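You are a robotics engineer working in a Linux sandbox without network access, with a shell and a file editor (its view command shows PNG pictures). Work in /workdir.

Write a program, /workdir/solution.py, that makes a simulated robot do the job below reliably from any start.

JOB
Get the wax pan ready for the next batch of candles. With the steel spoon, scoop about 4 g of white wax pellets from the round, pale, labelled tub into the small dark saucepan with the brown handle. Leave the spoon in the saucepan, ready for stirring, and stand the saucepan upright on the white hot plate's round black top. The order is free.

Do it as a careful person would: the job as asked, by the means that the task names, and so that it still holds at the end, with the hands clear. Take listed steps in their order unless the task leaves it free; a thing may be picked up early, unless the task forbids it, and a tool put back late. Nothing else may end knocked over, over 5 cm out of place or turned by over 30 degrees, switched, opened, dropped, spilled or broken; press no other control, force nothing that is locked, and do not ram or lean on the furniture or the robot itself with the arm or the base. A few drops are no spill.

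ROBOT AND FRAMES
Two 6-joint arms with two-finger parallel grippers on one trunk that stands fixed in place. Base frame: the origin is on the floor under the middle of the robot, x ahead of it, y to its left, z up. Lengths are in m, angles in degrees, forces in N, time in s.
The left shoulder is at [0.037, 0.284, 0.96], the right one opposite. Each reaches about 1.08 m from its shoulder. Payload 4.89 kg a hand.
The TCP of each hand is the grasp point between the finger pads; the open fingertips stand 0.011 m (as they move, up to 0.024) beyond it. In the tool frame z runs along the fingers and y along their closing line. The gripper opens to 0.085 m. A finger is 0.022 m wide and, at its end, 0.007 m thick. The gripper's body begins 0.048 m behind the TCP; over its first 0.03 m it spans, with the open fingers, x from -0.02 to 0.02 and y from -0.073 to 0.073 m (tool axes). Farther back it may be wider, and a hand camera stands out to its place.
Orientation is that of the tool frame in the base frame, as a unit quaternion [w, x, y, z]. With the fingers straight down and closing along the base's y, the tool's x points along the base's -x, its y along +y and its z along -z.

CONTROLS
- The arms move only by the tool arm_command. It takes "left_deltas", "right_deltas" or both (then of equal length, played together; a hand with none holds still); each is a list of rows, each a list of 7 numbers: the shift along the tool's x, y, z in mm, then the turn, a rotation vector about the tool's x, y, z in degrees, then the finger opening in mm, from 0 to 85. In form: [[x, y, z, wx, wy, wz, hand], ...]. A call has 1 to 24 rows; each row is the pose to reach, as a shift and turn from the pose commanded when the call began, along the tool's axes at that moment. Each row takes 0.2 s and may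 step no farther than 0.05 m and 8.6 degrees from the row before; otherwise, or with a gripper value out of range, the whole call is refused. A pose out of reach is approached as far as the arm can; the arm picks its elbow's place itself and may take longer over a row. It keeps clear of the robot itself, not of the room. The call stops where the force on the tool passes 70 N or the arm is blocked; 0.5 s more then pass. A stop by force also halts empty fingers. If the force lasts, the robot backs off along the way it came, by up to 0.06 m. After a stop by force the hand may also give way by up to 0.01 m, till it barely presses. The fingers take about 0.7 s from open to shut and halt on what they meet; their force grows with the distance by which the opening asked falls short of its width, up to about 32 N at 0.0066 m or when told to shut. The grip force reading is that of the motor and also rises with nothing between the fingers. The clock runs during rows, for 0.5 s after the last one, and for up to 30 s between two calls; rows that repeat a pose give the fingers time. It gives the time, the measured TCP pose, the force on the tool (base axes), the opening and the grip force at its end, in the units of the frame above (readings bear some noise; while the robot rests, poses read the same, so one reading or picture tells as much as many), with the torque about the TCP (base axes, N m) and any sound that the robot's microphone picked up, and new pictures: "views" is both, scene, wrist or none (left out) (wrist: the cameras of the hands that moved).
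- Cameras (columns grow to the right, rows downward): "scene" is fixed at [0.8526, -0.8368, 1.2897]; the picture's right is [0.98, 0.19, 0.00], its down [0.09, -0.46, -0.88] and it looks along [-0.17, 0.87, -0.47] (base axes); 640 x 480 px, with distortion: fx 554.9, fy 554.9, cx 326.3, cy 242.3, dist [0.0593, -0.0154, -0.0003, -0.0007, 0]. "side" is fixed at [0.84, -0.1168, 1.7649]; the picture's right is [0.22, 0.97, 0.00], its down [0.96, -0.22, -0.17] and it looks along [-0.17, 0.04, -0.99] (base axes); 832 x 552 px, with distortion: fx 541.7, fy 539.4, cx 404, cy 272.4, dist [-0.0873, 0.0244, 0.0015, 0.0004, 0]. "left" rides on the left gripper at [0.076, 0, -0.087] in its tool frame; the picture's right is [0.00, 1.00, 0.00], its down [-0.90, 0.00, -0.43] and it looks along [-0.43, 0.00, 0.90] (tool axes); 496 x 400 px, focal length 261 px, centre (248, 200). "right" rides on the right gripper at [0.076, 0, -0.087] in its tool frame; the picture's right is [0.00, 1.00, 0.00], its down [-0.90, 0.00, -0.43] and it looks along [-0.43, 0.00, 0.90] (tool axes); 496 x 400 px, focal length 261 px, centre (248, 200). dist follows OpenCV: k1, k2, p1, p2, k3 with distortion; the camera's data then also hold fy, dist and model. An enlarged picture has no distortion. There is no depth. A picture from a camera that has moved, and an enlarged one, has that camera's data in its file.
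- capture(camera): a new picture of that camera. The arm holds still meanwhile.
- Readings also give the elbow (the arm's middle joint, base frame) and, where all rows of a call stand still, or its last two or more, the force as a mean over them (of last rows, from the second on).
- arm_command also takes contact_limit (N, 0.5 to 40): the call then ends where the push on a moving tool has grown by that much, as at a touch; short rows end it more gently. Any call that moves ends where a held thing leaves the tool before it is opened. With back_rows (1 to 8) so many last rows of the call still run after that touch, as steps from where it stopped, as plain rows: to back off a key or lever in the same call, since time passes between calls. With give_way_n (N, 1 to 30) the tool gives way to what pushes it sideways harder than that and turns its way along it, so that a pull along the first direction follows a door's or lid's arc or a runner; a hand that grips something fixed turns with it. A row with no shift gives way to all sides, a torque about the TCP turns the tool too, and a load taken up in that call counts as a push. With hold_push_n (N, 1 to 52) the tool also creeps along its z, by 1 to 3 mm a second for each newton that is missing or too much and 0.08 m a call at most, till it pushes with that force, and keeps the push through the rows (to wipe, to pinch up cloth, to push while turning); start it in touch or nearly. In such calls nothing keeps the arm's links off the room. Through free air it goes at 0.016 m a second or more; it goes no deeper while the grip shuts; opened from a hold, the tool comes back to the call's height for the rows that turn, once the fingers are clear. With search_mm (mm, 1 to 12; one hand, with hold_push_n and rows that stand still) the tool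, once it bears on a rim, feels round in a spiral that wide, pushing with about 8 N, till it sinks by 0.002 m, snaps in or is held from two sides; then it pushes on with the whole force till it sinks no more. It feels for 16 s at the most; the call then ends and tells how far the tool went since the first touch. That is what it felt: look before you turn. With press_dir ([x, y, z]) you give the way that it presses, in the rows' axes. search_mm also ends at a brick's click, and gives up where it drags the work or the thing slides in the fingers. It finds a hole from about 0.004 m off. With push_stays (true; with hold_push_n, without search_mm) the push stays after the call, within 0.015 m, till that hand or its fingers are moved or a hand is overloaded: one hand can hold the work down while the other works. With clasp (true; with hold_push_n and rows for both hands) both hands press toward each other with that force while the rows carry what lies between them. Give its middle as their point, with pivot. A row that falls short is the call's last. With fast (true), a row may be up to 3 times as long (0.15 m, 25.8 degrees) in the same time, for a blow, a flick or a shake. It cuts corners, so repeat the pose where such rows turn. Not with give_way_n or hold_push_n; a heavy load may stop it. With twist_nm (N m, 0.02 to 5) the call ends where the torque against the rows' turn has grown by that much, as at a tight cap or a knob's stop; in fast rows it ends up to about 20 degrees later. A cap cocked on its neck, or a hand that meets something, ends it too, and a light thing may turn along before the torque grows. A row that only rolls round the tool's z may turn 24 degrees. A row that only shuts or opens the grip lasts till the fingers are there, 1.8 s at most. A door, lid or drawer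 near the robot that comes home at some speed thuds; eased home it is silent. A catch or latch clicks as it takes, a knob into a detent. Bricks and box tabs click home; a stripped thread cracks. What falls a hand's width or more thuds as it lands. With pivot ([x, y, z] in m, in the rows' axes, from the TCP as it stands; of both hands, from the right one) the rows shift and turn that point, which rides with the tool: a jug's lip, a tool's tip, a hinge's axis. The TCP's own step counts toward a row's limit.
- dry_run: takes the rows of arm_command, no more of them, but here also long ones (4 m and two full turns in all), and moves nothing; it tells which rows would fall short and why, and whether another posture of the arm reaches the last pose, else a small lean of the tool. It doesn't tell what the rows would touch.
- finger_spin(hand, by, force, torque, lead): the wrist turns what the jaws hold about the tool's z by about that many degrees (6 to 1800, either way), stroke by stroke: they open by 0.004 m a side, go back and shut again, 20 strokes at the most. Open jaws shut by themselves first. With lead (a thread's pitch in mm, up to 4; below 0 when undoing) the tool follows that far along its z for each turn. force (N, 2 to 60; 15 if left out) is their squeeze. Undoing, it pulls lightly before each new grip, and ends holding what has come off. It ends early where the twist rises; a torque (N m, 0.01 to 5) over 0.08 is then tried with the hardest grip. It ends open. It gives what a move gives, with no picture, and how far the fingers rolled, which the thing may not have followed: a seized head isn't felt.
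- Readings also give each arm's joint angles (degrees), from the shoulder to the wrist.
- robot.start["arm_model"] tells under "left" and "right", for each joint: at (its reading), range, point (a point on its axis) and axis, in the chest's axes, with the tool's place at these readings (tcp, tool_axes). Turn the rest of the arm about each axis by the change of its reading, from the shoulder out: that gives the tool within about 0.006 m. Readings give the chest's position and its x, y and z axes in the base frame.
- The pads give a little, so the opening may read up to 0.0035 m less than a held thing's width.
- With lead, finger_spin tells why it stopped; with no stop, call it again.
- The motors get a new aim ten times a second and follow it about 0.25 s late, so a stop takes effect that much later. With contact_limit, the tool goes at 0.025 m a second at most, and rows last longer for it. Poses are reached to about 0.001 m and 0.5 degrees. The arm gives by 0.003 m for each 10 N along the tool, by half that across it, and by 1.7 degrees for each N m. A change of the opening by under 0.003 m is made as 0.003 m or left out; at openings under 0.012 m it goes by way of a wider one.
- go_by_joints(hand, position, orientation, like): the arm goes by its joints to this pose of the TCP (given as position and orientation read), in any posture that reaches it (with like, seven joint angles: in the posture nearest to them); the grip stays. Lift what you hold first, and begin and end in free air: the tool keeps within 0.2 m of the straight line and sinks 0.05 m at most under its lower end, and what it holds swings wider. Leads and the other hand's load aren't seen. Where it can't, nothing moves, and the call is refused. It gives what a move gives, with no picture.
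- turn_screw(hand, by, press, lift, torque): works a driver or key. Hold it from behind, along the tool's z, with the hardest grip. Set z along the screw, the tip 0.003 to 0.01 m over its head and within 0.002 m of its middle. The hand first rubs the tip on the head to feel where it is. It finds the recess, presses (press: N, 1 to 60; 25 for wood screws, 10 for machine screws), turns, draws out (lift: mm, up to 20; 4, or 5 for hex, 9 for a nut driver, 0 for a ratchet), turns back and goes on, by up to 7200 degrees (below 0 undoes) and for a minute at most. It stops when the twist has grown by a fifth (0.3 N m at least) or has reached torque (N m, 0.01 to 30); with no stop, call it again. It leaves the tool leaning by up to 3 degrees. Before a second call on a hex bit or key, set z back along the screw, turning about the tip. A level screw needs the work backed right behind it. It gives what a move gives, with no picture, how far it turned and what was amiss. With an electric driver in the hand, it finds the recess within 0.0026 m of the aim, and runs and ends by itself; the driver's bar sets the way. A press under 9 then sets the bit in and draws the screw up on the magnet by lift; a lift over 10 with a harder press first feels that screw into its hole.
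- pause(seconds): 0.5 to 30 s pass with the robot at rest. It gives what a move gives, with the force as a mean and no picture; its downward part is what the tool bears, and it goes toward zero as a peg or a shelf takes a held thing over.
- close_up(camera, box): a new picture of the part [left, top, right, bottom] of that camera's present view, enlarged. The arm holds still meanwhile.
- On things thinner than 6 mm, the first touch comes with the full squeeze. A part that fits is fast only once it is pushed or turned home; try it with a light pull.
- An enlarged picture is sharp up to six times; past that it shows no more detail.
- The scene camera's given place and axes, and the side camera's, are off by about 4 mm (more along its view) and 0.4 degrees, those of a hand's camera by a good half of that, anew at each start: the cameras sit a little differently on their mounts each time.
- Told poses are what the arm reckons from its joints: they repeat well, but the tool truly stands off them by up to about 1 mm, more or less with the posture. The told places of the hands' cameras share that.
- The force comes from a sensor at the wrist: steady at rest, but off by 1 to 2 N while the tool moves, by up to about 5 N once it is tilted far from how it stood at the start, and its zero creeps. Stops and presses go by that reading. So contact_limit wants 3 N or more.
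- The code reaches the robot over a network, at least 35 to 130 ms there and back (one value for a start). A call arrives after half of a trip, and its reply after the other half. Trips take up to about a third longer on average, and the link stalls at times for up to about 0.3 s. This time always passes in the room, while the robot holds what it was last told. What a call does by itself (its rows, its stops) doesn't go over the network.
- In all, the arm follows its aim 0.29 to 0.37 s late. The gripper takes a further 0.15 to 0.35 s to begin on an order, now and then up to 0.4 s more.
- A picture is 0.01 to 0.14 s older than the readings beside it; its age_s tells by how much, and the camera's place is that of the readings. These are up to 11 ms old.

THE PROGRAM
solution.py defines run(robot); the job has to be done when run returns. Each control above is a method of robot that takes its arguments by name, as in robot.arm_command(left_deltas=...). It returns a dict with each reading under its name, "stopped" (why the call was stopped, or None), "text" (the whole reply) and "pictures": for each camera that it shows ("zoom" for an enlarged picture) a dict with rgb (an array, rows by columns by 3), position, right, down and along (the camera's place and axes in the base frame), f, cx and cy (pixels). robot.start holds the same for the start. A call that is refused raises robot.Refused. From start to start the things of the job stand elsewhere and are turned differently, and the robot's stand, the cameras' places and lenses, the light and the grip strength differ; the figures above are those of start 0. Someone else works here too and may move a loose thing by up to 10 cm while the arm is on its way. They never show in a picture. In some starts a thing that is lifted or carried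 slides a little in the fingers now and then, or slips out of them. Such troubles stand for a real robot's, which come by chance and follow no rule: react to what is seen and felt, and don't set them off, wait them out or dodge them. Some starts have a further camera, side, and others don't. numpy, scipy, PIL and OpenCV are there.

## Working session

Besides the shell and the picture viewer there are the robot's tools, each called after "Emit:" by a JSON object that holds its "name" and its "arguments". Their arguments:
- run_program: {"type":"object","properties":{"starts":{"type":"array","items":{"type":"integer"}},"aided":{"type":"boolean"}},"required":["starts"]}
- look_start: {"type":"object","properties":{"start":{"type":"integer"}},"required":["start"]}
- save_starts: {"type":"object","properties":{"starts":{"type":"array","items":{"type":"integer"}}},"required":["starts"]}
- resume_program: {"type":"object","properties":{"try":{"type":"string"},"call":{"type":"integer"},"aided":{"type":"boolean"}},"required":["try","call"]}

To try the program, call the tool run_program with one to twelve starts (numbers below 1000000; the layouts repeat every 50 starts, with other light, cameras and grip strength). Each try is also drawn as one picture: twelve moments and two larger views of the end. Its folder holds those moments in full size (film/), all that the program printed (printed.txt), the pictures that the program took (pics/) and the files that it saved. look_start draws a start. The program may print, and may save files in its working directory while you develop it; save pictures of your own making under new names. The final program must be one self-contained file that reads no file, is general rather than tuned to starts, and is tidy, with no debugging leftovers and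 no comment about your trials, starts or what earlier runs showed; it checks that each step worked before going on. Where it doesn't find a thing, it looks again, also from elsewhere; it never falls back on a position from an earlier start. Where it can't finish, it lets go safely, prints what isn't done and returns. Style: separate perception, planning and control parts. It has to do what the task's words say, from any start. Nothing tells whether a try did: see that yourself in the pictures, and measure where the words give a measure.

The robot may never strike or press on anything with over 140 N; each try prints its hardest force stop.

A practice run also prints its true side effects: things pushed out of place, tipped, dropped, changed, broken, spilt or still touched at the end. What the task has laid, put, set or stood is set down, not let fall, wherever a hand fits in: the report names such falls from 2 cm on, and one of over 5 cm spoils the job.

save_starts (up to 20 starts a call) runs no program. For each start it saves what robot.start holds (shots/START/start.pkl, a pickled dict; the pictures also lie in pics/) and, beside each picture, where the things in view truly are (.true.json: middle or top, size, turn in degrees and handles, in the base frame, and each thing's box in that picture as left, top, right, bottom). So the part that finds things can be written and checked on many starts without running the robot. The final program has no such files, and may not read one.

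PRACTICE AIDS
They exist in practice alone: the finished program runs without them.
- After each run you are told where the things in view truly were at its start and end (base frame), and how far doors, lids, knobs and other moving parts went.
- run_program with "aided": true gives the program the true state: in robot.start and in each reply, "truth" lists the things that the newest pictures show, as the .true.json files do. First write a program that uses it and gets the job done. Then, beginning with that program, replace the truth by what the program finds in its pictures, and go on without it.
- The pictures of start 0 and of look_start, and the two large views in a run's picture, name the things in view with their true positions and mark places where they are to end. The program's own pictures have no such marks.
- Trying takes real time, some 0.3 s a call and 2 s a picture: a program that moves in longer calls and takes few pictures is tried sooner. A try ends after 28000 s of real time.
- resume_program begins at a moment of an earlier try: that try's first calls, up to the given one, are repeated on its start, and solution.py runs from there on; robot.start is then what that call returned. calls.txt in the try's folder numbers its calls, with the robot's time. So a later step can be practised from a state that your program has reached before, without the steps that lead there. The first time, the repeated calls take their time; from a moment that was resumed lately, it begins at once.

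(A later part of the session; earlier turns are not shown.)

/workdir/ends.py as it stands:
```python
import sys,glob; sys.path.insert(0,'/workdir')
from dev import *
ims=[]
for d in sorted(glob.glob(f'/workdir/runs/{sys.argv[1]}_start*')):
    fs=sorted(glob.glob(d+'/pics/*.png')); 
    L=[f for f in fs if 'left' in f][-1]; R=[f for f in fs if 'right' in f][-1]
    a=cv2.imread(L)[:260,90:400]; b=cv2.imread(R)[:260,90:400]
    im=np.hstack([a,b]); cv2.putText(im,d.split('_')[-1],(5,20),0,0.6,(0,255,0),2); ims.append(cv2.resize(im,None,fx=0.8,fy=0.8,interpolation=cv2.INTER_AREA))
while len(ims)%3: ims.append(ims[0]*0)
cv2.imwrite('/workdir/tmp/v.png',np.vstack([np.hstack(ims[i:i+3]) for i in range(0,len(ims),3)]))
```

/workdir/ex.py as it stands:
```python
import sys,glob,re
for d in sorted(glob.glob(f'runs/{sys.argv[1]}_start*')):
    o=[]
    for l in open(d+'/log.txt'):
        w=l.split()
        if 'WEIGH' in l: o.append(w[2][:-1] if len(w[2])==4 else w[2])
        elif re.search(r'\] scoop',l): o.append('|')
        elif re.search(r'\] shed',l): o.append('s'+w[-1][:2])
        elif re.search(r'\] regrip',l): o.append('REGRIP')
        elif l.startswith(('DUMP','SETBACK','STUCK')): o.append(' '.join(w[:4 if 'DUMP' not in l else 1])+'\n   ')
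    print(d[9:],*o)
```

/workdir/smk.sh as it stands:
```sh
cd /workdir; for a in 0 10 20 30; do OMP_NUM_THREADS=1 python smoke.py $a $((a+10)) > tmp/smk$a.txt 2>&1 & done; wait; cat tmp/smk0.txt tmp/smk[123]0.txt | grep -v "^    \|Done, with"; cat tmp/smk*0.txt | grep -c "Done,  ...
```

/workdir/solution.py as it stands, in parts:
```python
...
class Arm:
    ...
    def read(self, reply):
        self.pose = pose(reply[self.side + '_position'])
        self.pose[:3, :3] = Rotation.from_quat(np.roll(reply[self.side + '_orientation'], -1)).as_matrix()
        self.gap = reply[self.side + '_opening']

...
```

Emit:
{"name": "run_program", "arguments": {"starts": [150,203,257,313,362,414,466,518,574,629,680,735], "aided": false}}

```text
start 150: the program ran to its end; ended at 208 s after 110 calls; force stops 0; side effects: none; picture: runs/041_start150/film.png
truly, at the start (base frame, m): steel spoon middle [0.9, -0.194, 0.769], turned -91.0 degrees; wax pellet tub middle [0.752, -0.339, 0.798], turned -12.0 degrees; wax pan middle [0.714, -0.006, 0.793], turned 83.0 degrees; hot plate ring top [0.973, -0.039, 0.826], turned -91.0 degrees
truly, at the end (base frame, m): steel spoon middle [0.97, -0.081, 0.87], turned -98.0 degrees; wax pellet tub middle [0.752, -0.338, 0.798], turned -12.0 degrees; wax pan middle [0.968, 0.011, 0.858], turned 95.0 degrees; hot plate ring top [0.973, -0.039, 0.826], turned -91.0 degrees; hot plate middle [0.968, -0.037, 0.793], turned -89.0 degrees; hot plate knob middle [0.885, -0.066, 0.792], turned to -0.0 degrees (shut 0.0, open 240.0); square felt mat middle [0.977, -0.037, 0.761], its own corners [[0.886, 0.059, 0.761], [0.884, -0.128, 0.761], [1.066, -0.131, 0.761], [1.069, 0.056, 0.761]], 100% lying open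; lilac paint jar lid middle [1.145, 0.178, 0.817], turned -77.0 degrees; hot plate cord middle [1.055, 0.243, 0.797]; orange pen middle [1.212, 0.047, 0.835], turned -162.0 degrees; yellow pen middle [1.214, 0.06, 0.834], turned -81.0 degrees; pencil middle [1.215, 0.069, 0.838], turned -133.0 degrees; pink marker middle [1.218, 0.042, 0.837], turned 64.0 degrees; stencil brush middle [1.223, 0.065, 0.863], turned 159.0 degrees; foil mould middle [1.036, -0.177, 0.767], turned 144.0 degrees; lilac paint jar middle [1.145, 0.178, 0.79], turned -77.0 degrees
truly, parts that move: hot plate knob turns from 0 (shut) to 240 (open) degrees: 0 at the start, 0 to 0 on the way, -0 at the end
Done, with about 4.0 g of pellets.

start 203: the program ran to its end; ended at 318 s after 195 calls; force stops 0; side effects: none; picture: runs/041_start203/film.png
truly, at the start (base frame, m): steel spoon middle [0.866, -0.174, 0.769], turned -93.0 degrees; wax pellet tub middle [0.612, -0.255, 0.798], turned -75.0 degrees; wax pan middle [0.698, 0.148, 0.793], turned 66.0 degrees; hot plate ring top [0.946, -0.023, 0.826], turned -94.0 degrees
truly, at the end (base frame, m): steel spoon middle [0.957, -0.059, 0.87], turned -70.0 degrees; wax pellet tub middle [0.612, -0.256, 0.798], turned -75.0 degrees; wax pan middle [0.943, 0.031, 0.859], turned 90.0 degrees; hot plate ring top [0.946, -0.023, 0.826], turned -94.0 degrees; hot plate middle [0.941, -0.021, 0.794], turned -91.0 degrees; hot plate knob middle [0.856, -0.046, 0.792], turned to -0.0 degrees (shut 0.0, open 240.0); square felt mat middle [0.949, -0.02, 0.761], its own corners [[0.863, 0.079, 0.761], [0.853, -0.107, 0.761], [1.035, -0.118, 0.761], [1.045, 0.069, 0.761]], 100% lying open; lilac paint jar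 lid middle [1.126, 0.188, 0.817], turned -79.0 degrees; hot plate cord middle [1.038, 0.257, 0.797]; orange pen middle [1.188, 0.054, 0.835], turned -164.0 degrees; yellow pen middle [1.19, 0.067, 0.834], turned -83.0 degrees; pencil middle [1.192, 0.077, 0.838], turned -135.0 degrees; pink marker middle [1.194, 0.049, 0.837], turned 62.0 degrees; stencil brush middle [1.199, 0.072, 0.863], turned 157.0 degrees; foil mould middle [1.003, -0.163, 0.767], turned 141.0 degrees; lilac paint jar middle [1.126, 0.188, 0.79], turned -79.0 degrees
truly, parts that move: hot plate knob turns from 0 (shut) to 240 (open) degrees: 0 at the start, 0 to 0 on the way, -0 at the end; blue socket switch turns from -13 (shut) to 13 (open) degrees: 13 at the start, 13 to 13 on the way, 13 at the end
The pan slipped out of the fingers; looking again.
Done, with about 4.1 g of pellets.

start 257: the program ran to its end; ended at 306 s after 182 calls; force stops 0; side effects: none; picture: runs/041_start257/film.png
truly, at the start (base frame, m): steel spoon middle [0.916, -0.086, 0.769], turned -88.0 degrees; wax pellet tub middle [0.683, -0.024, 0.798], turned -96.0 degrees; wax pan middle [0.733, 0.294, 0.793], turned 76.0 degrees; hot plate ring top [0.983, 0.072, 0.826], turned -89.0 degrees; phone charger middle [0.893, 0.537, 0.771], turned -91.0 degrees
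truly, at the end (base frame, m): steel spoon middle [1.0, 0.037, 0.871], turned -69.0 degrees; wax pellet tub middle [0.682, -0.022, 0.798], turned -96.0 degrees; wax pan middle [0.976, 0.125, 0.859], turned 94.0 degrees; hot plate ring top [0.983, 0.072, 0.826], turned -89.0 degrees; hot plate middle [0.978, 0.073, 0.793], turned -86.0 degrees; hot plate knob middle [0.896, 0.041, 0.792], turned to -0.0 degrees (shut 0.0, open 240.0); square felt mat middle [0.986, 0.075, 0.761], its own corners [[0.891, 0.166, 0.761], [0.897, -0.021, 0.761], [1.08, -0.016, 0.761], [1.074, 0.171, 0.761]], 100% lying open; lilac paint jar lid middle [1.145, 0.296, 0.817], turned -75.0 degrees; hot plate cord middle [1.052, 0.358, 0.798]; orange pen middle [1.218, 0.168, 0.835], turned -159.0 degrees; yellow pen middle [1.219, 0.182, 0.834], turned -79.0 degrees; pencil middle [1.22, 0.191, 0.838], turned -131.0 degrees; pink marker middle [1.224, 0.164, 0.837], turned 66.0 degrees; stencil brush middle [1.228, 0.187, 0.863], turned 161.0 degrees; lilac paint jar middle [1.145, 0.296, 0.79], turned -75.0 degrees; screwdriver middle [1.233, 0.173, 0.839], turned 156.0 degrees
truly, parts that move: hot plate knob turns from 0 (shut) to 240 (open) degrees: 0 at the start, 0 to 0 on the way, -0 at the end; blue socket switch turns from -13 (shut) to 13 (open) degrees: 13 at the start, 13 to 13 on the way, 13 at the end; second yellow socket switch turns from -13 (shut) to 13 (open) degrees: 13 at the start, 13 to 13 on the way, 13 at the end
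The pan slipped out of the fingers; looking again.
Done, with about 4.2 g of pellets.

start 313: the program ran to its end; ended at 283 s after 188 calls; force stops 0; side effects: none; picture: runs/041_start313/film.png
truly, at the start (base frame, m): steel spoon middle [0.827, -0.214, 0.769], turned -95.0 degrees; wax pellet tub middle [0.592, -0.25, 0.798], turned 9.0 degrees; wax pan middle [0.713, 0.181, 0.793], turned 60.0 degrees; hot plate ring top [0.912, -0.066, 0.826], turned -96.0 degrees; hot plate knob middle [0.822, -0.086, 0.792], turned to 0.0 degrees (shut 0.0, open 240.0); wax-filled foil mould middle [0.906, -0.267, 0.767], turned 87.0 degrees; hot plate middle [0.907, -0.063, 0.794], turned -93.0 degrees; foil mould middle [0.945, -0.253, 0.767], turned 123.0 degrees; foil mould middle [0.89, -0.454, 0.767], turned 52.0 degrees; foil mould middle [0.964, -0.208, 0.767], turned 139.0 degrees; foil mould middle [0.963, -0.301, 0.767], turned -75.0 degrees; square felt mat middle [0.916, -0.063, 0.761], its own corners [[0.832, 0.039, 0.761], [0.816, -0.148, 0.761], [0.998, -0.164, 0.761], [1.014, 0.023, 0.761]], 100% lying open
truly, at the end (base frame, m): steel spoon middle [0.931, -0.098, 0.871], turned -53.0 degrees; wax pellet tub middle [0.592, -0.249, 0.798], turned 9.0 degrees; wax pan middle [0.914, -0.012, 0.859], turned 85.0 degrees; hot plate ring top [0.911, -0.066, 0.827], turned -95.0 degrees; hot plate middle [0.907, -0.063, 0.794], turned -93.0 degrees; hot plate knob middle [0.822, -0.086, 0.792], turned to -0.0 degrees (shut 0.0, open 240.0); square felt mat middle [0.916, -0.063, 0.761], its own corners [[0.832, 0.039, 0.761], [0.816, -0.148, 0.761], [0.998, -0.164, 0.761], [1.014, 0.023, 0.761]], 100% lying open;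 lilac paint jar lid middle [1.099, 0.139, 0.817], turned -81.0 degrees; orange pen middle [1.156, 0.003, 0.835], turned -166.0 degrees; hot plate cord middle [1.014, 0.21, 0.798]; yellow pen middle [1.159, 0.016, 0.834], turned -85.0 degrees; pencil middle [1.161, 0.025, 0.838], turned -137.0 degrees; pink marker middle [1.162, -0.002, 0.837], turned 60.0 degrees; stencil brush middle [1.169, 0.021, 0.863], turned 155.0 degrees; lilac paint jar middle [1.099, 0.139, 0.79], turned -81.0 degrees; screwdriver middle [1.172, 0.006, 0.839], turned 150.0 degrees
truly, parts that move: hot plate knob turns from 0 (shut) to 240 (open) degrees: 0 at the start, 0 to 0 on the way, -0 at the end; blue socket switch turns from -13 (shut) to 13 (open) degrees: 13 at the start, 13 to 13 on the way, 13 at the end
Done, with about 4.2 g of pellets.

start 362: the program ran to its end; ended at 403 s after 262 calls; force stops 0; side effects: none; picture: runs/041_start362/film.png
truly, at the start (base frame, m): steel spoon middle [0.901, -0.23, 0.769], turned -95.0 degrees; wax pellet tub middle [0.689, -0.28, 0.798], turned -1.0 degrees; wax pan middle [0.722, 0.14, 0.793], turned -144.0 degrees; hot plate ring top [0.987, -0.082, 0.826], turned -96.0 degrees; hot plate knob middle [0.897, -0.102, 0.792], turned to 0.0 degrees (shut 0.0, open 240.0); phone charger middle [0.955, 0.391, 0.771], turned -98.0 degrees
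truly, at the end (base frame, m): steel spoon middle [0.995, -0.124, 0.87], turned -76.0 degrees; wax pellet tub middle [0.69, -0.282, 0.798], turned 0.0 degrees; wax pan middle [0.968, -0.036, 0.859], turned 110.0 degrees; hot plate ring top [0.987, -0.082, 0.826], turned -96.0 degrees; hot plate middle [0.982, -0.08, 0.794], turned -94.0 degrees; hot plate knob middle [0.897, -0.102, 0.792], turned to 0.0 degrees (shut 0.0, open 240.0); square felt mat middle [0.991, -0.08, 0.761], its own corners [[0.908, 0.023, 0.761], [0.89, -0.163, 0.761], [1.072, -0.181, 0.761], [1.089, 0.005, 0.761]], 100% lying open; lilac paint jar lid middle [1.175, 0.121, 0.817], turned -82.0 degrees; hot plate cord middle [1.091, 0.193, 0.797]; foil mould middle [1.038, -0.225, 0.767], turned 139.0 degrees; lilac paint jar middle [1.175, 0.121, 0.79], turned -82.0 degrees; wax-filled foil mould middle [0.979, -0.283, 0.767], turned 87.0 degrees; foil mould middle [1.018, -0.269, 0.767], turned 123.0 degrees; screwdriver middle [1.247, -0.012, 0.839], turned 149.0 degrees; pink pen cup middle [1.245, -0.009, 0.819], turned -96.0 degrees; foil mould middle [1.067, -0.254, 0.767], turned -141.0 degrees
truly, parts that move: hot plate knob turns from 0 (shut) to 240 (open) degrees: 0 at the start, 0 to 0 on the way, 0 at the end; blue socket switch turns from -13 (shut) to 13 (open) degrees: 13 at the start, 13 to 13 on the way, 13 at the end; second yellow socket switch turns from -13 (shut) to 13 (open) degrees: 13 at the start, 13 to 13 on the way, 13 at the end; green socket switch turns from -13 (shut) to 13 (open) degrees: 13 at the start, 13 to 13 on the way, 13 at the end; red socket switch turns from -13 (shut) to 13 (open) degrees: 13 at the start, 13 to 13 on the way, 13 at the end
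Done, with about 4.2 g of pellets.

start 414: the program ran to its end; ended at 270 s after 175 calls; force stops 0; side effects: none; picture: runs/041_start414/film.png
truly, at the start (base frame, m): steel spoon middle [0.899, -0.218, 0.769], turned -96.0 degrees; wax pellet tub middle [0.705, -0.02, 0.798], turned 16.0 degrees; wax pan middle [0.767, 0.245, 0.793], turned 75.0 degrees; hot plate ring top [0.985, -0.07, 0.826], turned -96.0 degrees
truly, at the end (base frame, m): steel spoon middle [0.971, -0.106, 0.871], turned -124.0 degrees; wax pellet tub middle [0.705, -0.018, 0.798], turned 16.0 degrees; wax pan middle [0.983, -0.019, 0.858], turned 100.0 degrees; hot plate ring top [0.985, -0.07, 0.826], turned -96.0 degrees; hot plate middle [0.98, -0.068, 0.793], turned -94.0 degrees; hot plate knob middle [0.895, -0.089, 0.792], turned to 0.0 degrees (shut 0.0, open 240.0); square felt mat middle [0.989, -0.068, 0.761], its own corners [[0.907, 0.035, 0.761], [0.888, -0.151, 0.761], [1.07, -0.169, 0.761], [1.088, 0.017, 0.761]], 100% lying open; wax-filled foil mould middle [0.977, -0.272, 0.767], turned 87.0 degrees; foil mould middle [1.016, -0.258, 0.767], turned 122.0 degrees; foil mould middle [1.036, -0.213, 0.767], turned 139.0 degrees; lilac paint jar lid middle [1.174, 0.132, 0.817], turned -82.0 degrees; hot plate cord middle [1.09, 0.204, 0.797]; foil mould middle [1.065, -0.243, 0.767], turned -141.0 degrees; orange pen middle [1.23, -0.005, 0.835], turned -167.0 degrees; foil mould middle [1.033, -0.306, 0.767], turned -75.0 degrees; yellow pen middle [1.233, 0.008, 0.834], turned -86.0 degrees
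truly, parts that move: hot plate knob turns from 0 (shut) to 240 (open) degrees: 0 at the start, 0 to 0 on the way, 0 at the end; blue socket switch turns from -13 (shut) to 13 (open) degrees: 13 at the start, 13 to 13 on the way, 13 at the end
Done, with about 4.1 g of pellets.

start 466: the program ran to its end; ended at 276 s after 150 calls; force stops 0; side effects: none; picture: runs/041_start466/film.png
truly, at the start (base frame, m): steel spoon middle [0.895, -0.207, 0.769], turned -94.0 degrees; wax pellet tub middle [0.668, -0.281, 0.798], turned -170.0 degrees; wax pan middle [0.697, 0.024, 0.793], turned -37.0 degrees; hot plate ring top [0.978, -0.058, 0.826], turned -95.0 degrees; hot plate knob middle [0.889, -0.079, 0.792], turned to 0.0 degrees (shut 0.0, open 240.0); wax-filled foil mould middle [0.975, -0.259, 0.767], turned 88.0 degrees; foil mould middle [0.96, -0.446, 0.767], turned 53.0 degrees
truly, at the end (base frame, m): steel spoon middle [0.975, -0.099, 0.87], turned -105.0 degrees; wax pellet tub middle [0.669, -0.282, 0.798], turned -170.0 degrees; wax pan middle [0.959, -0.009, 0.858], turned 110.0 degrees; hot plate ring top [0.978, -0.058, 0.826], turned -95.0 degrees; hot plate middle [0.974, -0.056, 0.793], turned -93.0 degrees; hot plate knob middle [0.889, -0.079, 0.792], turned to -0.0 degrees (shut 0.0, open 240.0); square felt mat middle [0.982, -0.055, 0.761], its own corners [[0.898, 0.046, 0.761], [0.883, -0.141, 0.761], [1.065, -0.156, 0.761], [1.08, 0.031, 0.761]], 100% lying open; foil mould middle [1.032, -0.2, 0.767], turned 140.0 degrees; wax-filled foil mould middle [0.975, -0.259, 0.767], turned 88.0 degrees; foil mould middle [1.013, -0.245, 0.767], turned 123.0 degrees; foil mould middle [1.062, -0.228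, 0.767], turned -140.0 degrees; lilac paint jar lid middle [1.164, 0.148, 0.817], turned -81.0 degrees; hot plate cord middle [1.078, 0.219, 0.797]; foil mould middle [1.032, -0.292, 0.767], turned -74.0 degrees; orange pen middle [1.222, 0.013, 0.835], turned -165.0 degrees; yellow pen middle [1.225, 0.026, 0.834], turned -85.0 degrees
truly, parts that move: hot plate knob turns from 0 (shut) to 240 (open) degrees: 0 at the start, 0 to 0 on the way, -0 at the end; blue socket switch turns from -13 (shut) to 13 (open) degrees: 13 at the start, 13 to 13 on the way, 13 at the end
Done, with about 4.3 g of pellets.

start 518: the program ran to its end; ended at 301 s after 187 calls; force stops 0; side effects: none; picture: runs/041_start518/film.png
truly, at the start (base frame, m): steel spoon middle [0.847, -0.272, 0.769], turned -96.0 degrees; wax pellet tub middle [0.601, -0.256, 0.798], turned 86.0 degrees; wax pan middle [0.697, 0.127, 0.793], turned -115.0 degrees; hot plate ring top [0.935, -0.126, 0.826], turned -97.0 degrees; hot plate knob middle [0.845, -0.144, 0.792], turned to 0.0 degrees (shut 0.0, open 240.0)
truly, at the end (base frame, m): steel spoon middle [0.946, -0.167, 0.87], turned -71.0 degrees; wax pellet tub middle [0.602, -0.255, 0.798], turned 86.0 degrees; wax pan middle [0.916, -0.081, 0.859], turned 110.0 degrees; hot plate ring top [0.935, -0.127, 0.826], turned -97.0 degrees; hot plate middle [0.93, -0.124, 0.793], turned -94.0 degrees; hot plate knob middle [0.845, -0.145, 0.792], turned to 0.0 degrees (shut 0.0, open 240.0); square felt mat middle [0.939, -0.124, 0.761], its own corners [[0.858, -0.02, 0.761], [0.837, -0.206, 0.761], [1.019, -0.226, 0.761], [1.039, -0.04, 0.761]], 100% lying open; lilac paint jar lid middle [1.127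, 0.074, 0.817], turned -83.0 degrees; hot plate cord middle [1.043, 0.147, 0.798]; orange pen middle [1.181, -0.064, 0.835], turned -167.0 degrees; foil mould middle [0.984, -0.269, 0.767], turned 138.0 degrees; yellow pen middle [1.184, -0.05, 0.834], turned -87.0 degrees; pink marker middle [1.187, -0.068, 0.837], turned 58.0 degrees; pencil middle [1.186, -0.041, 0.838], turned -139.0 degrees; lilac paint jar middle [1.127, 0.074, 0.79], turned -83.0 degrees; stencil brush middle [1.194, -0.046, 0.863], turned 153.0 degrees
truly, parts that move: hot plate knob turns from 0 (shut) to 240 (open) degrees: 0 at the start, 0 to 0 on the way, 0 at the end; blue socket switch turns from -13 (shut) to 13 (open) degrees: 13 at the start, 13 to 13 on the way, 13 at the end; second yellow socket switch turns from -13 (shut) to 13 (open) degrees: 13 at the start, 13 to 13 on the way, 13 at the end; green socket switch turns from -13 (shut) to 13 (open) degrees: 13 at the start, 13 to 13 on the way, 13 at the end; red socket switch turns from -13 (shut) to 13 (open) degrees: 13 at the start, 13 to 13 on the way, 13 at the end
Done, with about 4.3 g of pellets.

start 574: the program ran to its end; ended at 251 s after 135 calls; force stops 0; side effects: none; picture: runs/041_start574/film.png
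truly, at the start (base frame, m): steel spoon middle [0.907, 0.005, 0.769], turned -84.0 degrees; wax pellet tub middle [0.723, -0.114, 0.798], turned -61.0 degrees; wax pan middle [0.799, 0.112, 0.793], turned -80.0 degrees; hot plate ring top [0.96, 0.167, 0.826], turned -84.0 degrees; phone charger middle [0.833, 0.624, 0.771], turned -86.0 degrees; blue socket switch middle [0.878, 0.655, 0.791], turned to 13.0 degrees (shut -13.0, open 13.0); hot plate plug middle [0.912, 0.648, 0.794], turned -85.0 degrees; hot plate cord middle [1.006, 0.458, 0.798]; gel medium jar lid middle [0.992, 0.524, 0.792], turned -59.0 degrees; second yellow socket switch middle [0.874, 0.707, 0.791], turned to 13.0 degrees (shut -13.0, open 13.0)
truly, at the end (base frame, m): steel spoon middle [0.968, 0.127, 0.87], turned -76.0 degrees; wax pellet tub middle [0.724, -0.114, 0.798], turned -60.0 degrees; wax pan middle [0.942, 0.215, 0.858], turned 110.0 degrees; hot plate ring top [0.96, 0.167, 0.826], turned -84.0 degrees; hot plate middle [0.955, 0.169, 0.794], turned -82.0 degrees; hot plate knob middle [0.876, 0.13, 0.792], turned to 0.0 degrees (shut 0.0, open 240.0); square felt mat middle [0.964, 0.171, 0.761], its own corners [[0.862, 0.254, 0.761], [0.883, 0.068, 0.761], [1.064, 0.088, 0.761], [1.043, 0.274, 0.761]], 100% lying open; lilac paint jar lid middle [1.104, 0.404, 0.817], turned -70.0 degrees; hot plate cord middle [1.006, 0.458, 0.797]; orange pen middle [1.187, 0.282, 0.835], turned -155.0 degrees; yellow pen middle [1.187, 0.296, 0.834], turned -74.0 degrees; pink marker middle [1.193, 0.279, 0.837], turned 71.0 degrees; pencil middle [1.187, 0.305, 0.838], turned -126.0 degrees; stencil brush middle [1.195, 0.302, 0.863], turned 166.0 degrees; lilac paint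 jar middle [1.104, 0.404, 0.79], turned -70.0 degrees; screwdriver middle [1.201, 0.289, 0.839], turned 161.0 degrees
truly, parts that move: blue socket switch turns from -13 (shut) to 13 (open) degrees: 13 at the start, 13 to 13 on the way, 13 at the end; second yellow socket switch turns from -13 (shut) to 13 (open) degrees: 13 at the start, 13 to 13 on the way, 13 at the end; hot plate knob turns from 0 (shut) to 240 (open) degrees: 0 at the start, 0 to 0 on the way, 0 at the end
Done, with about 3.9 g of pellets.

start 629: the program ran to its end; ended at 416 s after 239 calls; force stops 0; side effects: none; picture: runs/041_start629/film.png
truly, at the start (base frame, m): steel spoon middle [0.926, -0.028, 0.769], turned -85.0 degrees; wax pellet tub middle [0.776, -0.056, 0.798], turned 129.0 degrees; wax pan middle [0.711, 0.244, 0.793], turned -51.0 degrees; hot plate ring top [0.984, 0.133, 0.826], turned -86.0 degrees; hot plate knob middle [0.899, 0.097, 0.792], turned to 0.0 degrees (shut 0.0, open 240.0)
truly, at the end (base frame, m): steel spoon middle [0.977, 0.093, 0.871], turned -103.0 degrees; wax pellet tub middle [0.775, -0.057, 0.798], turned 129.0 degrees; wax pan middle [0.965, 0.182, 0.859], turned 110.0 degrees; hot plate ring top [0.984, 0.133, 0.826], turned -86.0 degrees; hot plate middle [0.979, 0.134, 0.794], turned -83.0 degrees; hot plate knob middle [0.899, 0.097, 0.792], turned to 0.0 degrees (shut 0.0, open 240.0); square felt mat middle [0.987, 0.136, 0.761], its own corners [[0.888, 0.222, 0.761], [0.903, 0.036, 0.761], [1.085, 0.051, 0.761], [1.069, 0.237, 0.761]], 100% lying open; wax-filled foil mould middle [1.012, -0.067, 0.767], turned 97.0 degrees; foil mould middle [1.06, 0.002, 0.767], turned 149.0 degrees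; foil mould middle [1.048, -0.046, 0.767], turned 133.0 degrees; lilac paint jar lid middle [1.133, 0.366, 0.817], turned -72.0 degrees; foil mould middle [1.094, -0.022, 0.767], turned -131.0 degrees; hot plate cord middle [1.037, 0.422, 0.797]; foil mould middle [1.074, -0.09, 0.767], turned -65.0 degrees; orange pen middle [1.213, 0.242, 0.835], turned -156.0 degrees; yellow pen middle [1.213, 0.255, 0.834], turned -75.0 degrees
truly, parts that move: hot plate knob turns from 0 (shut) to 240 (open) degrees: 0 at the start, 0 to 0 on the way, 0 at the end; blue socket switch turns from -13 (shut) to 13 (open) degrees: 13 at the start, 13 to 13 on the way, 13 at the end; second yellow socket switch turns from -13 (shut) to 13 (open) degrees: 13 at the start, 13 to 13 on the way, 13 at the end; green socket switch turns from -13 (shut) to 13 (open) degrees: 13 at the start, 13 to 13 on the way, 13 at the end
The spoon slipped out of the fingers; looking again.
Done, with about 4.3 g of pellets.

start 680: the program ran to its end; ended at 243 s after 122 calls; force stops 0; side effects: none; picture: runs/041_start680/film.png
truly, at the start (base frame, m): steel spoon middle [0.9, -0.066, 0.769], turned -85.0 degrees; wax pellet tub middle [0.786, -0.131, 0.798], turned 41.0 degrees; wax pan middle [0.647, 0.076, 0.793], turned -94.0 degrees; hot plate ring top [0.959, 0.094, 0.826], turned -86.0 degrees; hot plate knob middle [0.874, 0.059, 0.792], turned to 0.0 degrees (shut 0.0, open 240.0); foil mould middle [1.002, -0.292, 0.767], turned 62.0 degrees; wax-filled foil mould middle [0.987, -0.105, 0.767], turned 97.0 degrees
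truly, at the end (base frame, m): steel spoon middle [0.952, 0.053, 0.871], turned -104.0 degrees; wax pellet tub middle [0.786, -0.131, 0.798], turned 40.0 degrees; wax pan middle [0.939, 0.14, 0.858], turned 110.0 degrees; hot plate ring top [0.959, 0.094, 0.827], turned -86.0 degrees; hot plate middle [0.954, 0.096, 0.794], turned -83.0 degrees; hot plate knob middle [0.874, 0.059, 0.792], turned to 0.0 degrees (shut 0.0, open 240.0); square felt mat middle [0.962, 0.097, 0.761], its own corners [[0.863, 0.184, 0.761], [0.878, -0.003, 0.761], [1.06, 0.012, 0.761], [1.044, 0.198, 0.761]], 100% lying open; wax-filled foil mould middle [0.987, -0.105, 0.767], turned 97.0 degrees; foil mould middle [1.034, -0.037, 0.767], turned 149.0 degrees; foil mould middle [1.023, -0.084, 0.767], turned 133.0 degrees; lilac paint jar lid middle [1.109, 0.327, 0.817], turned -72.0 degrees; foil mould middle [1.068, -0.061, 0.767], turned -131.0 degrees; hot plate cord middle [1.013, 0.383, 0.797]; foil mould middle [1.048, -0.129, 0.767], turned -65.0 degrees; orange pen middle [1.188, 0.203, 0.835], turned -156.0 degrees; yellow pen middle [1.188, 0.216, 0.834], turned -76.0 degrees
truly, parts that move: hot plate knob turns from 0 (shut) to 240 (open) degrees: 0 at the start, 0 to 0 on the way, 0 at the end
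Done, with about 4.0 g of pellets.

start 735: the program ran to its end; ended at 333 s after 174 calls; force stops 0; side effects: none; picture: runs/041_start735/film.png
truly, at the start (base frame, m): steel spoon middle [0.925, -0.092, 0.769], turned -89.0 degrees; wax pellet tub middle [0.73, -0.257, 0.798], turned 36.0 degrees; wax pan middle [0.755, -0.01, 0.793], turned -40.0 degrees; hot plate ring top [0.994, 0.065, 0.826], turned -90.0 degrees; phone charger middle [0.91, 0.531, 0.771], turned -92.0 degrees; hot plate knob middle [0.907, 0.035, 0.792], turned to 0.0 degrees (shut 0.0, open 240.0); hot plate plug middle [0.991, 0.548, 0.794], turned -91.0 degrees; hot plate cord middle [1.067, 0.35, 0.798]; gel medium jar lid middle [1.059, 0.417, 0.792], turned -64.0 degrees
truly, at the end (base frame, m): steel spoon middle [0.968, 0.036, 0.87], turned -137.0 degrees; wax pellet tub middle [0.73, -0.256, 0.798], turned 36.0 degrees; wax pan middle [0.977, 0.111, 0.858], turned 110.0 degrees; hot plate ring top [0.994, 0.064, 0.826], turned -90.0 degrees; hot plate knob middle [0.907, 0.035, 0.792], turned to 0.0 degrees (shut 0.0, open 240.0); hot plate middle [0.989, 0.066, 0.793], turned -87.0 degrees; square felt mat middle [0.998, 0.068, 0.761], its own corners [[0.904, 0.16, 0.761], [0.907, -0.027, 0.761], [1.09, -0.024, 0.761], [1.086, 0.163, 0.761]], 100% lying open; wax-filled foil mould middle [1.009, -0.136, 0.767], turned 93.0 degrees; foil mould middle [1.046, -0.118, 0.767], turned 129.0 degrees; foil mould middle [1.061, -0.071, 0.767], turned 145.0 degrees; hot plate cord middle [1.067, 0.349, 0.797]; foil mould middle [1.093, -0.097, 0.767], turned -135.0 degrees; foil mould middle [1.069, -0.164, 0.767], turned -69.0 degrees; orange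 pen middle [1.23, 0.158, 0.835], turned -160.0 degrees; pink marker middle [1.236, 0.154, 0.837], turned 66.0 degrees; lilac paint jar middle [1.159, 0.287, 0.79], turned -75.0 degrees
truly, parts that move: hot plate knob turns from 0 (shut) to 240 (open) degrees: 0 at the start, 0 to 0 on the way, 0 at the end
The pan slipped out of the fingers; looking again.
The pan slipped out of the fingers; looking again.
Done, with about 3.8 g of pellets.
```

```bash
cd /workdir; python ex.py 041 | cut -c1-220 | grep -v "^ *$"; python ends.py 041; grep -h "track pan\|track plate" runs/04[01]*/log.txt | awk '{print $2,$4}' | sort -k2 -n | head -5 | tr '\n' ';'
```

```text
start150 | 3.9
start203 | 6.0 s45 5.1 s48 4.8 s51 4.7 s53 4.8 s56 4.1 SETBACK pan slipped out
start257 | 5.3 s43 4.6 s46 4.3 s48 4.5 s51 4.1 SETBACK pan slipped out
start313 | 6.1 s45 5.7 s50 5.7 s54 4.9 s57 4.9 s59 4.7 s62 4.1
start362 | 6.4 s46 5.4 s50 5.5 REGRIP | 6.0 s45 4.8 s48 5.1 s51 4.8 s53 4.9 s56 4.5 s58 4.2
start414 | 5.2 s43 4.9 s45 4.9 s48 4.9 s50 4.8 s53 4.1
start466 | 5.8 s45 5.5 s49 4.3
start518 | 5.5 s44 4.7 s46 4.4 s49 4.6 s51 4.4 s54 4.3
start574 | 5.4 s44 3.9
start629 SETBACK spoon slipped out
    | 5.6 s44 4.5 s47 4.5 s49 4.1 REGRIP | 5.2 s43 4.2
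start680 | 3.9
start735 | 4.4 s43 3.7 SETBACK pan slipped out
    SETBACK pan slipped out
plate 0.70;plate 0.73;pan 0.74;plate 0.75;pan 0.76;
```

View /workdir/tmp/v.png

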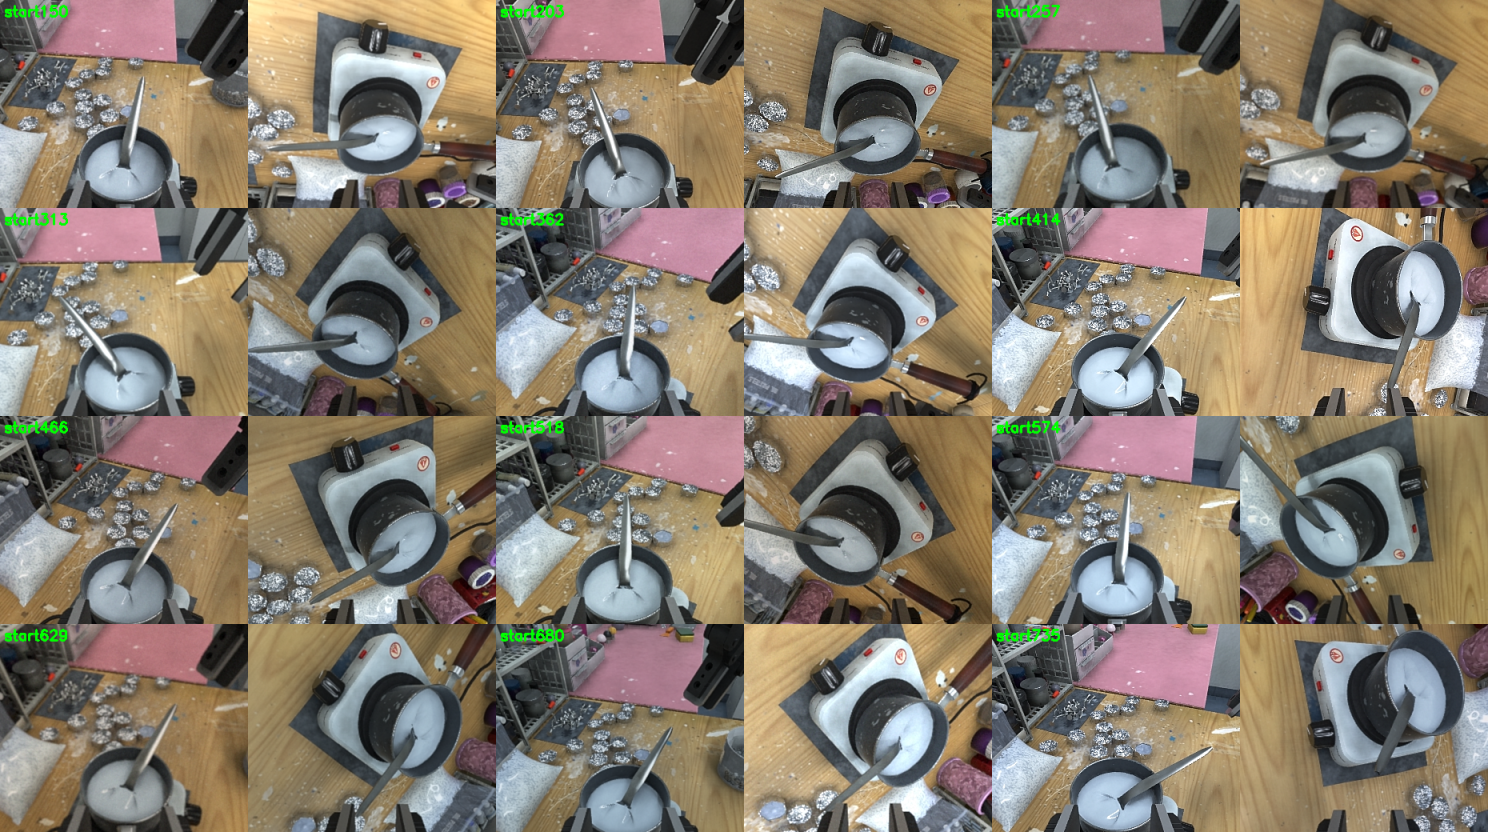

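```bash
cd /workdir; cat src/[a-g]_*.py > solution.py; wc -l solution.py; grep -n "open(\|pickle\|import \|print(\|DEBUG\|truth" solution.py; grep -n "#" solution.py | grep -v "# ====\|# ----" | cut -c1-170; python - <<'EOF'
import re
L=open('/workdir/solution.py').read().split('\n')
for i,l in enumerate(L):
    if l!=l.rstrip(): print('trail',i+1)
    if re.match(r'(def|class) ',l) and not (L[i-1]=='' and (L[i-2]=='' or L[i-2].startswith('#'))): print('blank',i+1,l)
    if i>2 and L[i]==L[i-1]==L[i-2]=='': print('3 blanks',i+1)
    if len(l)>120: print('long',i+1)
EOF
JIT=0.004 SEED=2 sh smk.sh; cp solution.py tmp/final_v8.py
```

```text
1850 solution.py
6:from copy import copy
7:from itertools import product
9:import cv2
10:import numpy as np
11:from scipy import ndimage
12:from scipy.spatial.transform import Rotation
1839:                print(f'{setback}; looking again.')
1842:        print(f'Stopping: {trouble}.')
1846:        print(f'Could not take the hands clear: {trouble}.')
1848:        print('Not done: ' + '; '.join(job.undone()) + '.')
1850:        print(f'Done, with about {job.poured:.1f} g of pellets.')
16:# Geometry
125:# Shapes of the things and of the hand
127:# Tub, pan and hot plate have their frames at the middle of their undersides; the pan's x runs
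128:# along its handle. The spoon's frame lies in the middle of the bowl's rim, x toward the tip.
143:# The spoon's edge from the handle's end to the tip: x, half width, z.
155:FINGER_LINE = 0.07  # below this slope a hand camera sees its own fingers
220:# Perception
293:# A likeness is a score for each place of the map, with the best yaw there unless the thing is round.
528:# A state is a row of six: the place of the spoon's middle, yaw, pitch and roll.
624:OUTWARD = length(HEAP[..., :2] / (BOWL_LENGTH / 2, BOWL_WIDTH / 2))  # 1 on the bowl's rim
675:# Planning
752:# Upright cylinders (x, y, radius, height) that cover each thing, in its own frame.
761:# Ways of the spoon's tip: distance past the vessel's middle, height over the table, pitch.
790:# Off the table the spoon can only be pinched by the edges of its neck, where it may twist. For the work,
791:# the left hand tilts it up that way and the right one takes the handle's flat faces from behind.
832:# The left tool's pose beside the tub, x along the stroke, where its open fingertips keep the tub from sliding.
1233:# Control
1295:            if SLIPPED in str(stopped):  # late news of a loss that is already being dealt with
1336:# The job
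1340:THIN = 0.006  # the spoon's handle is thinner than this, and wider
40
```

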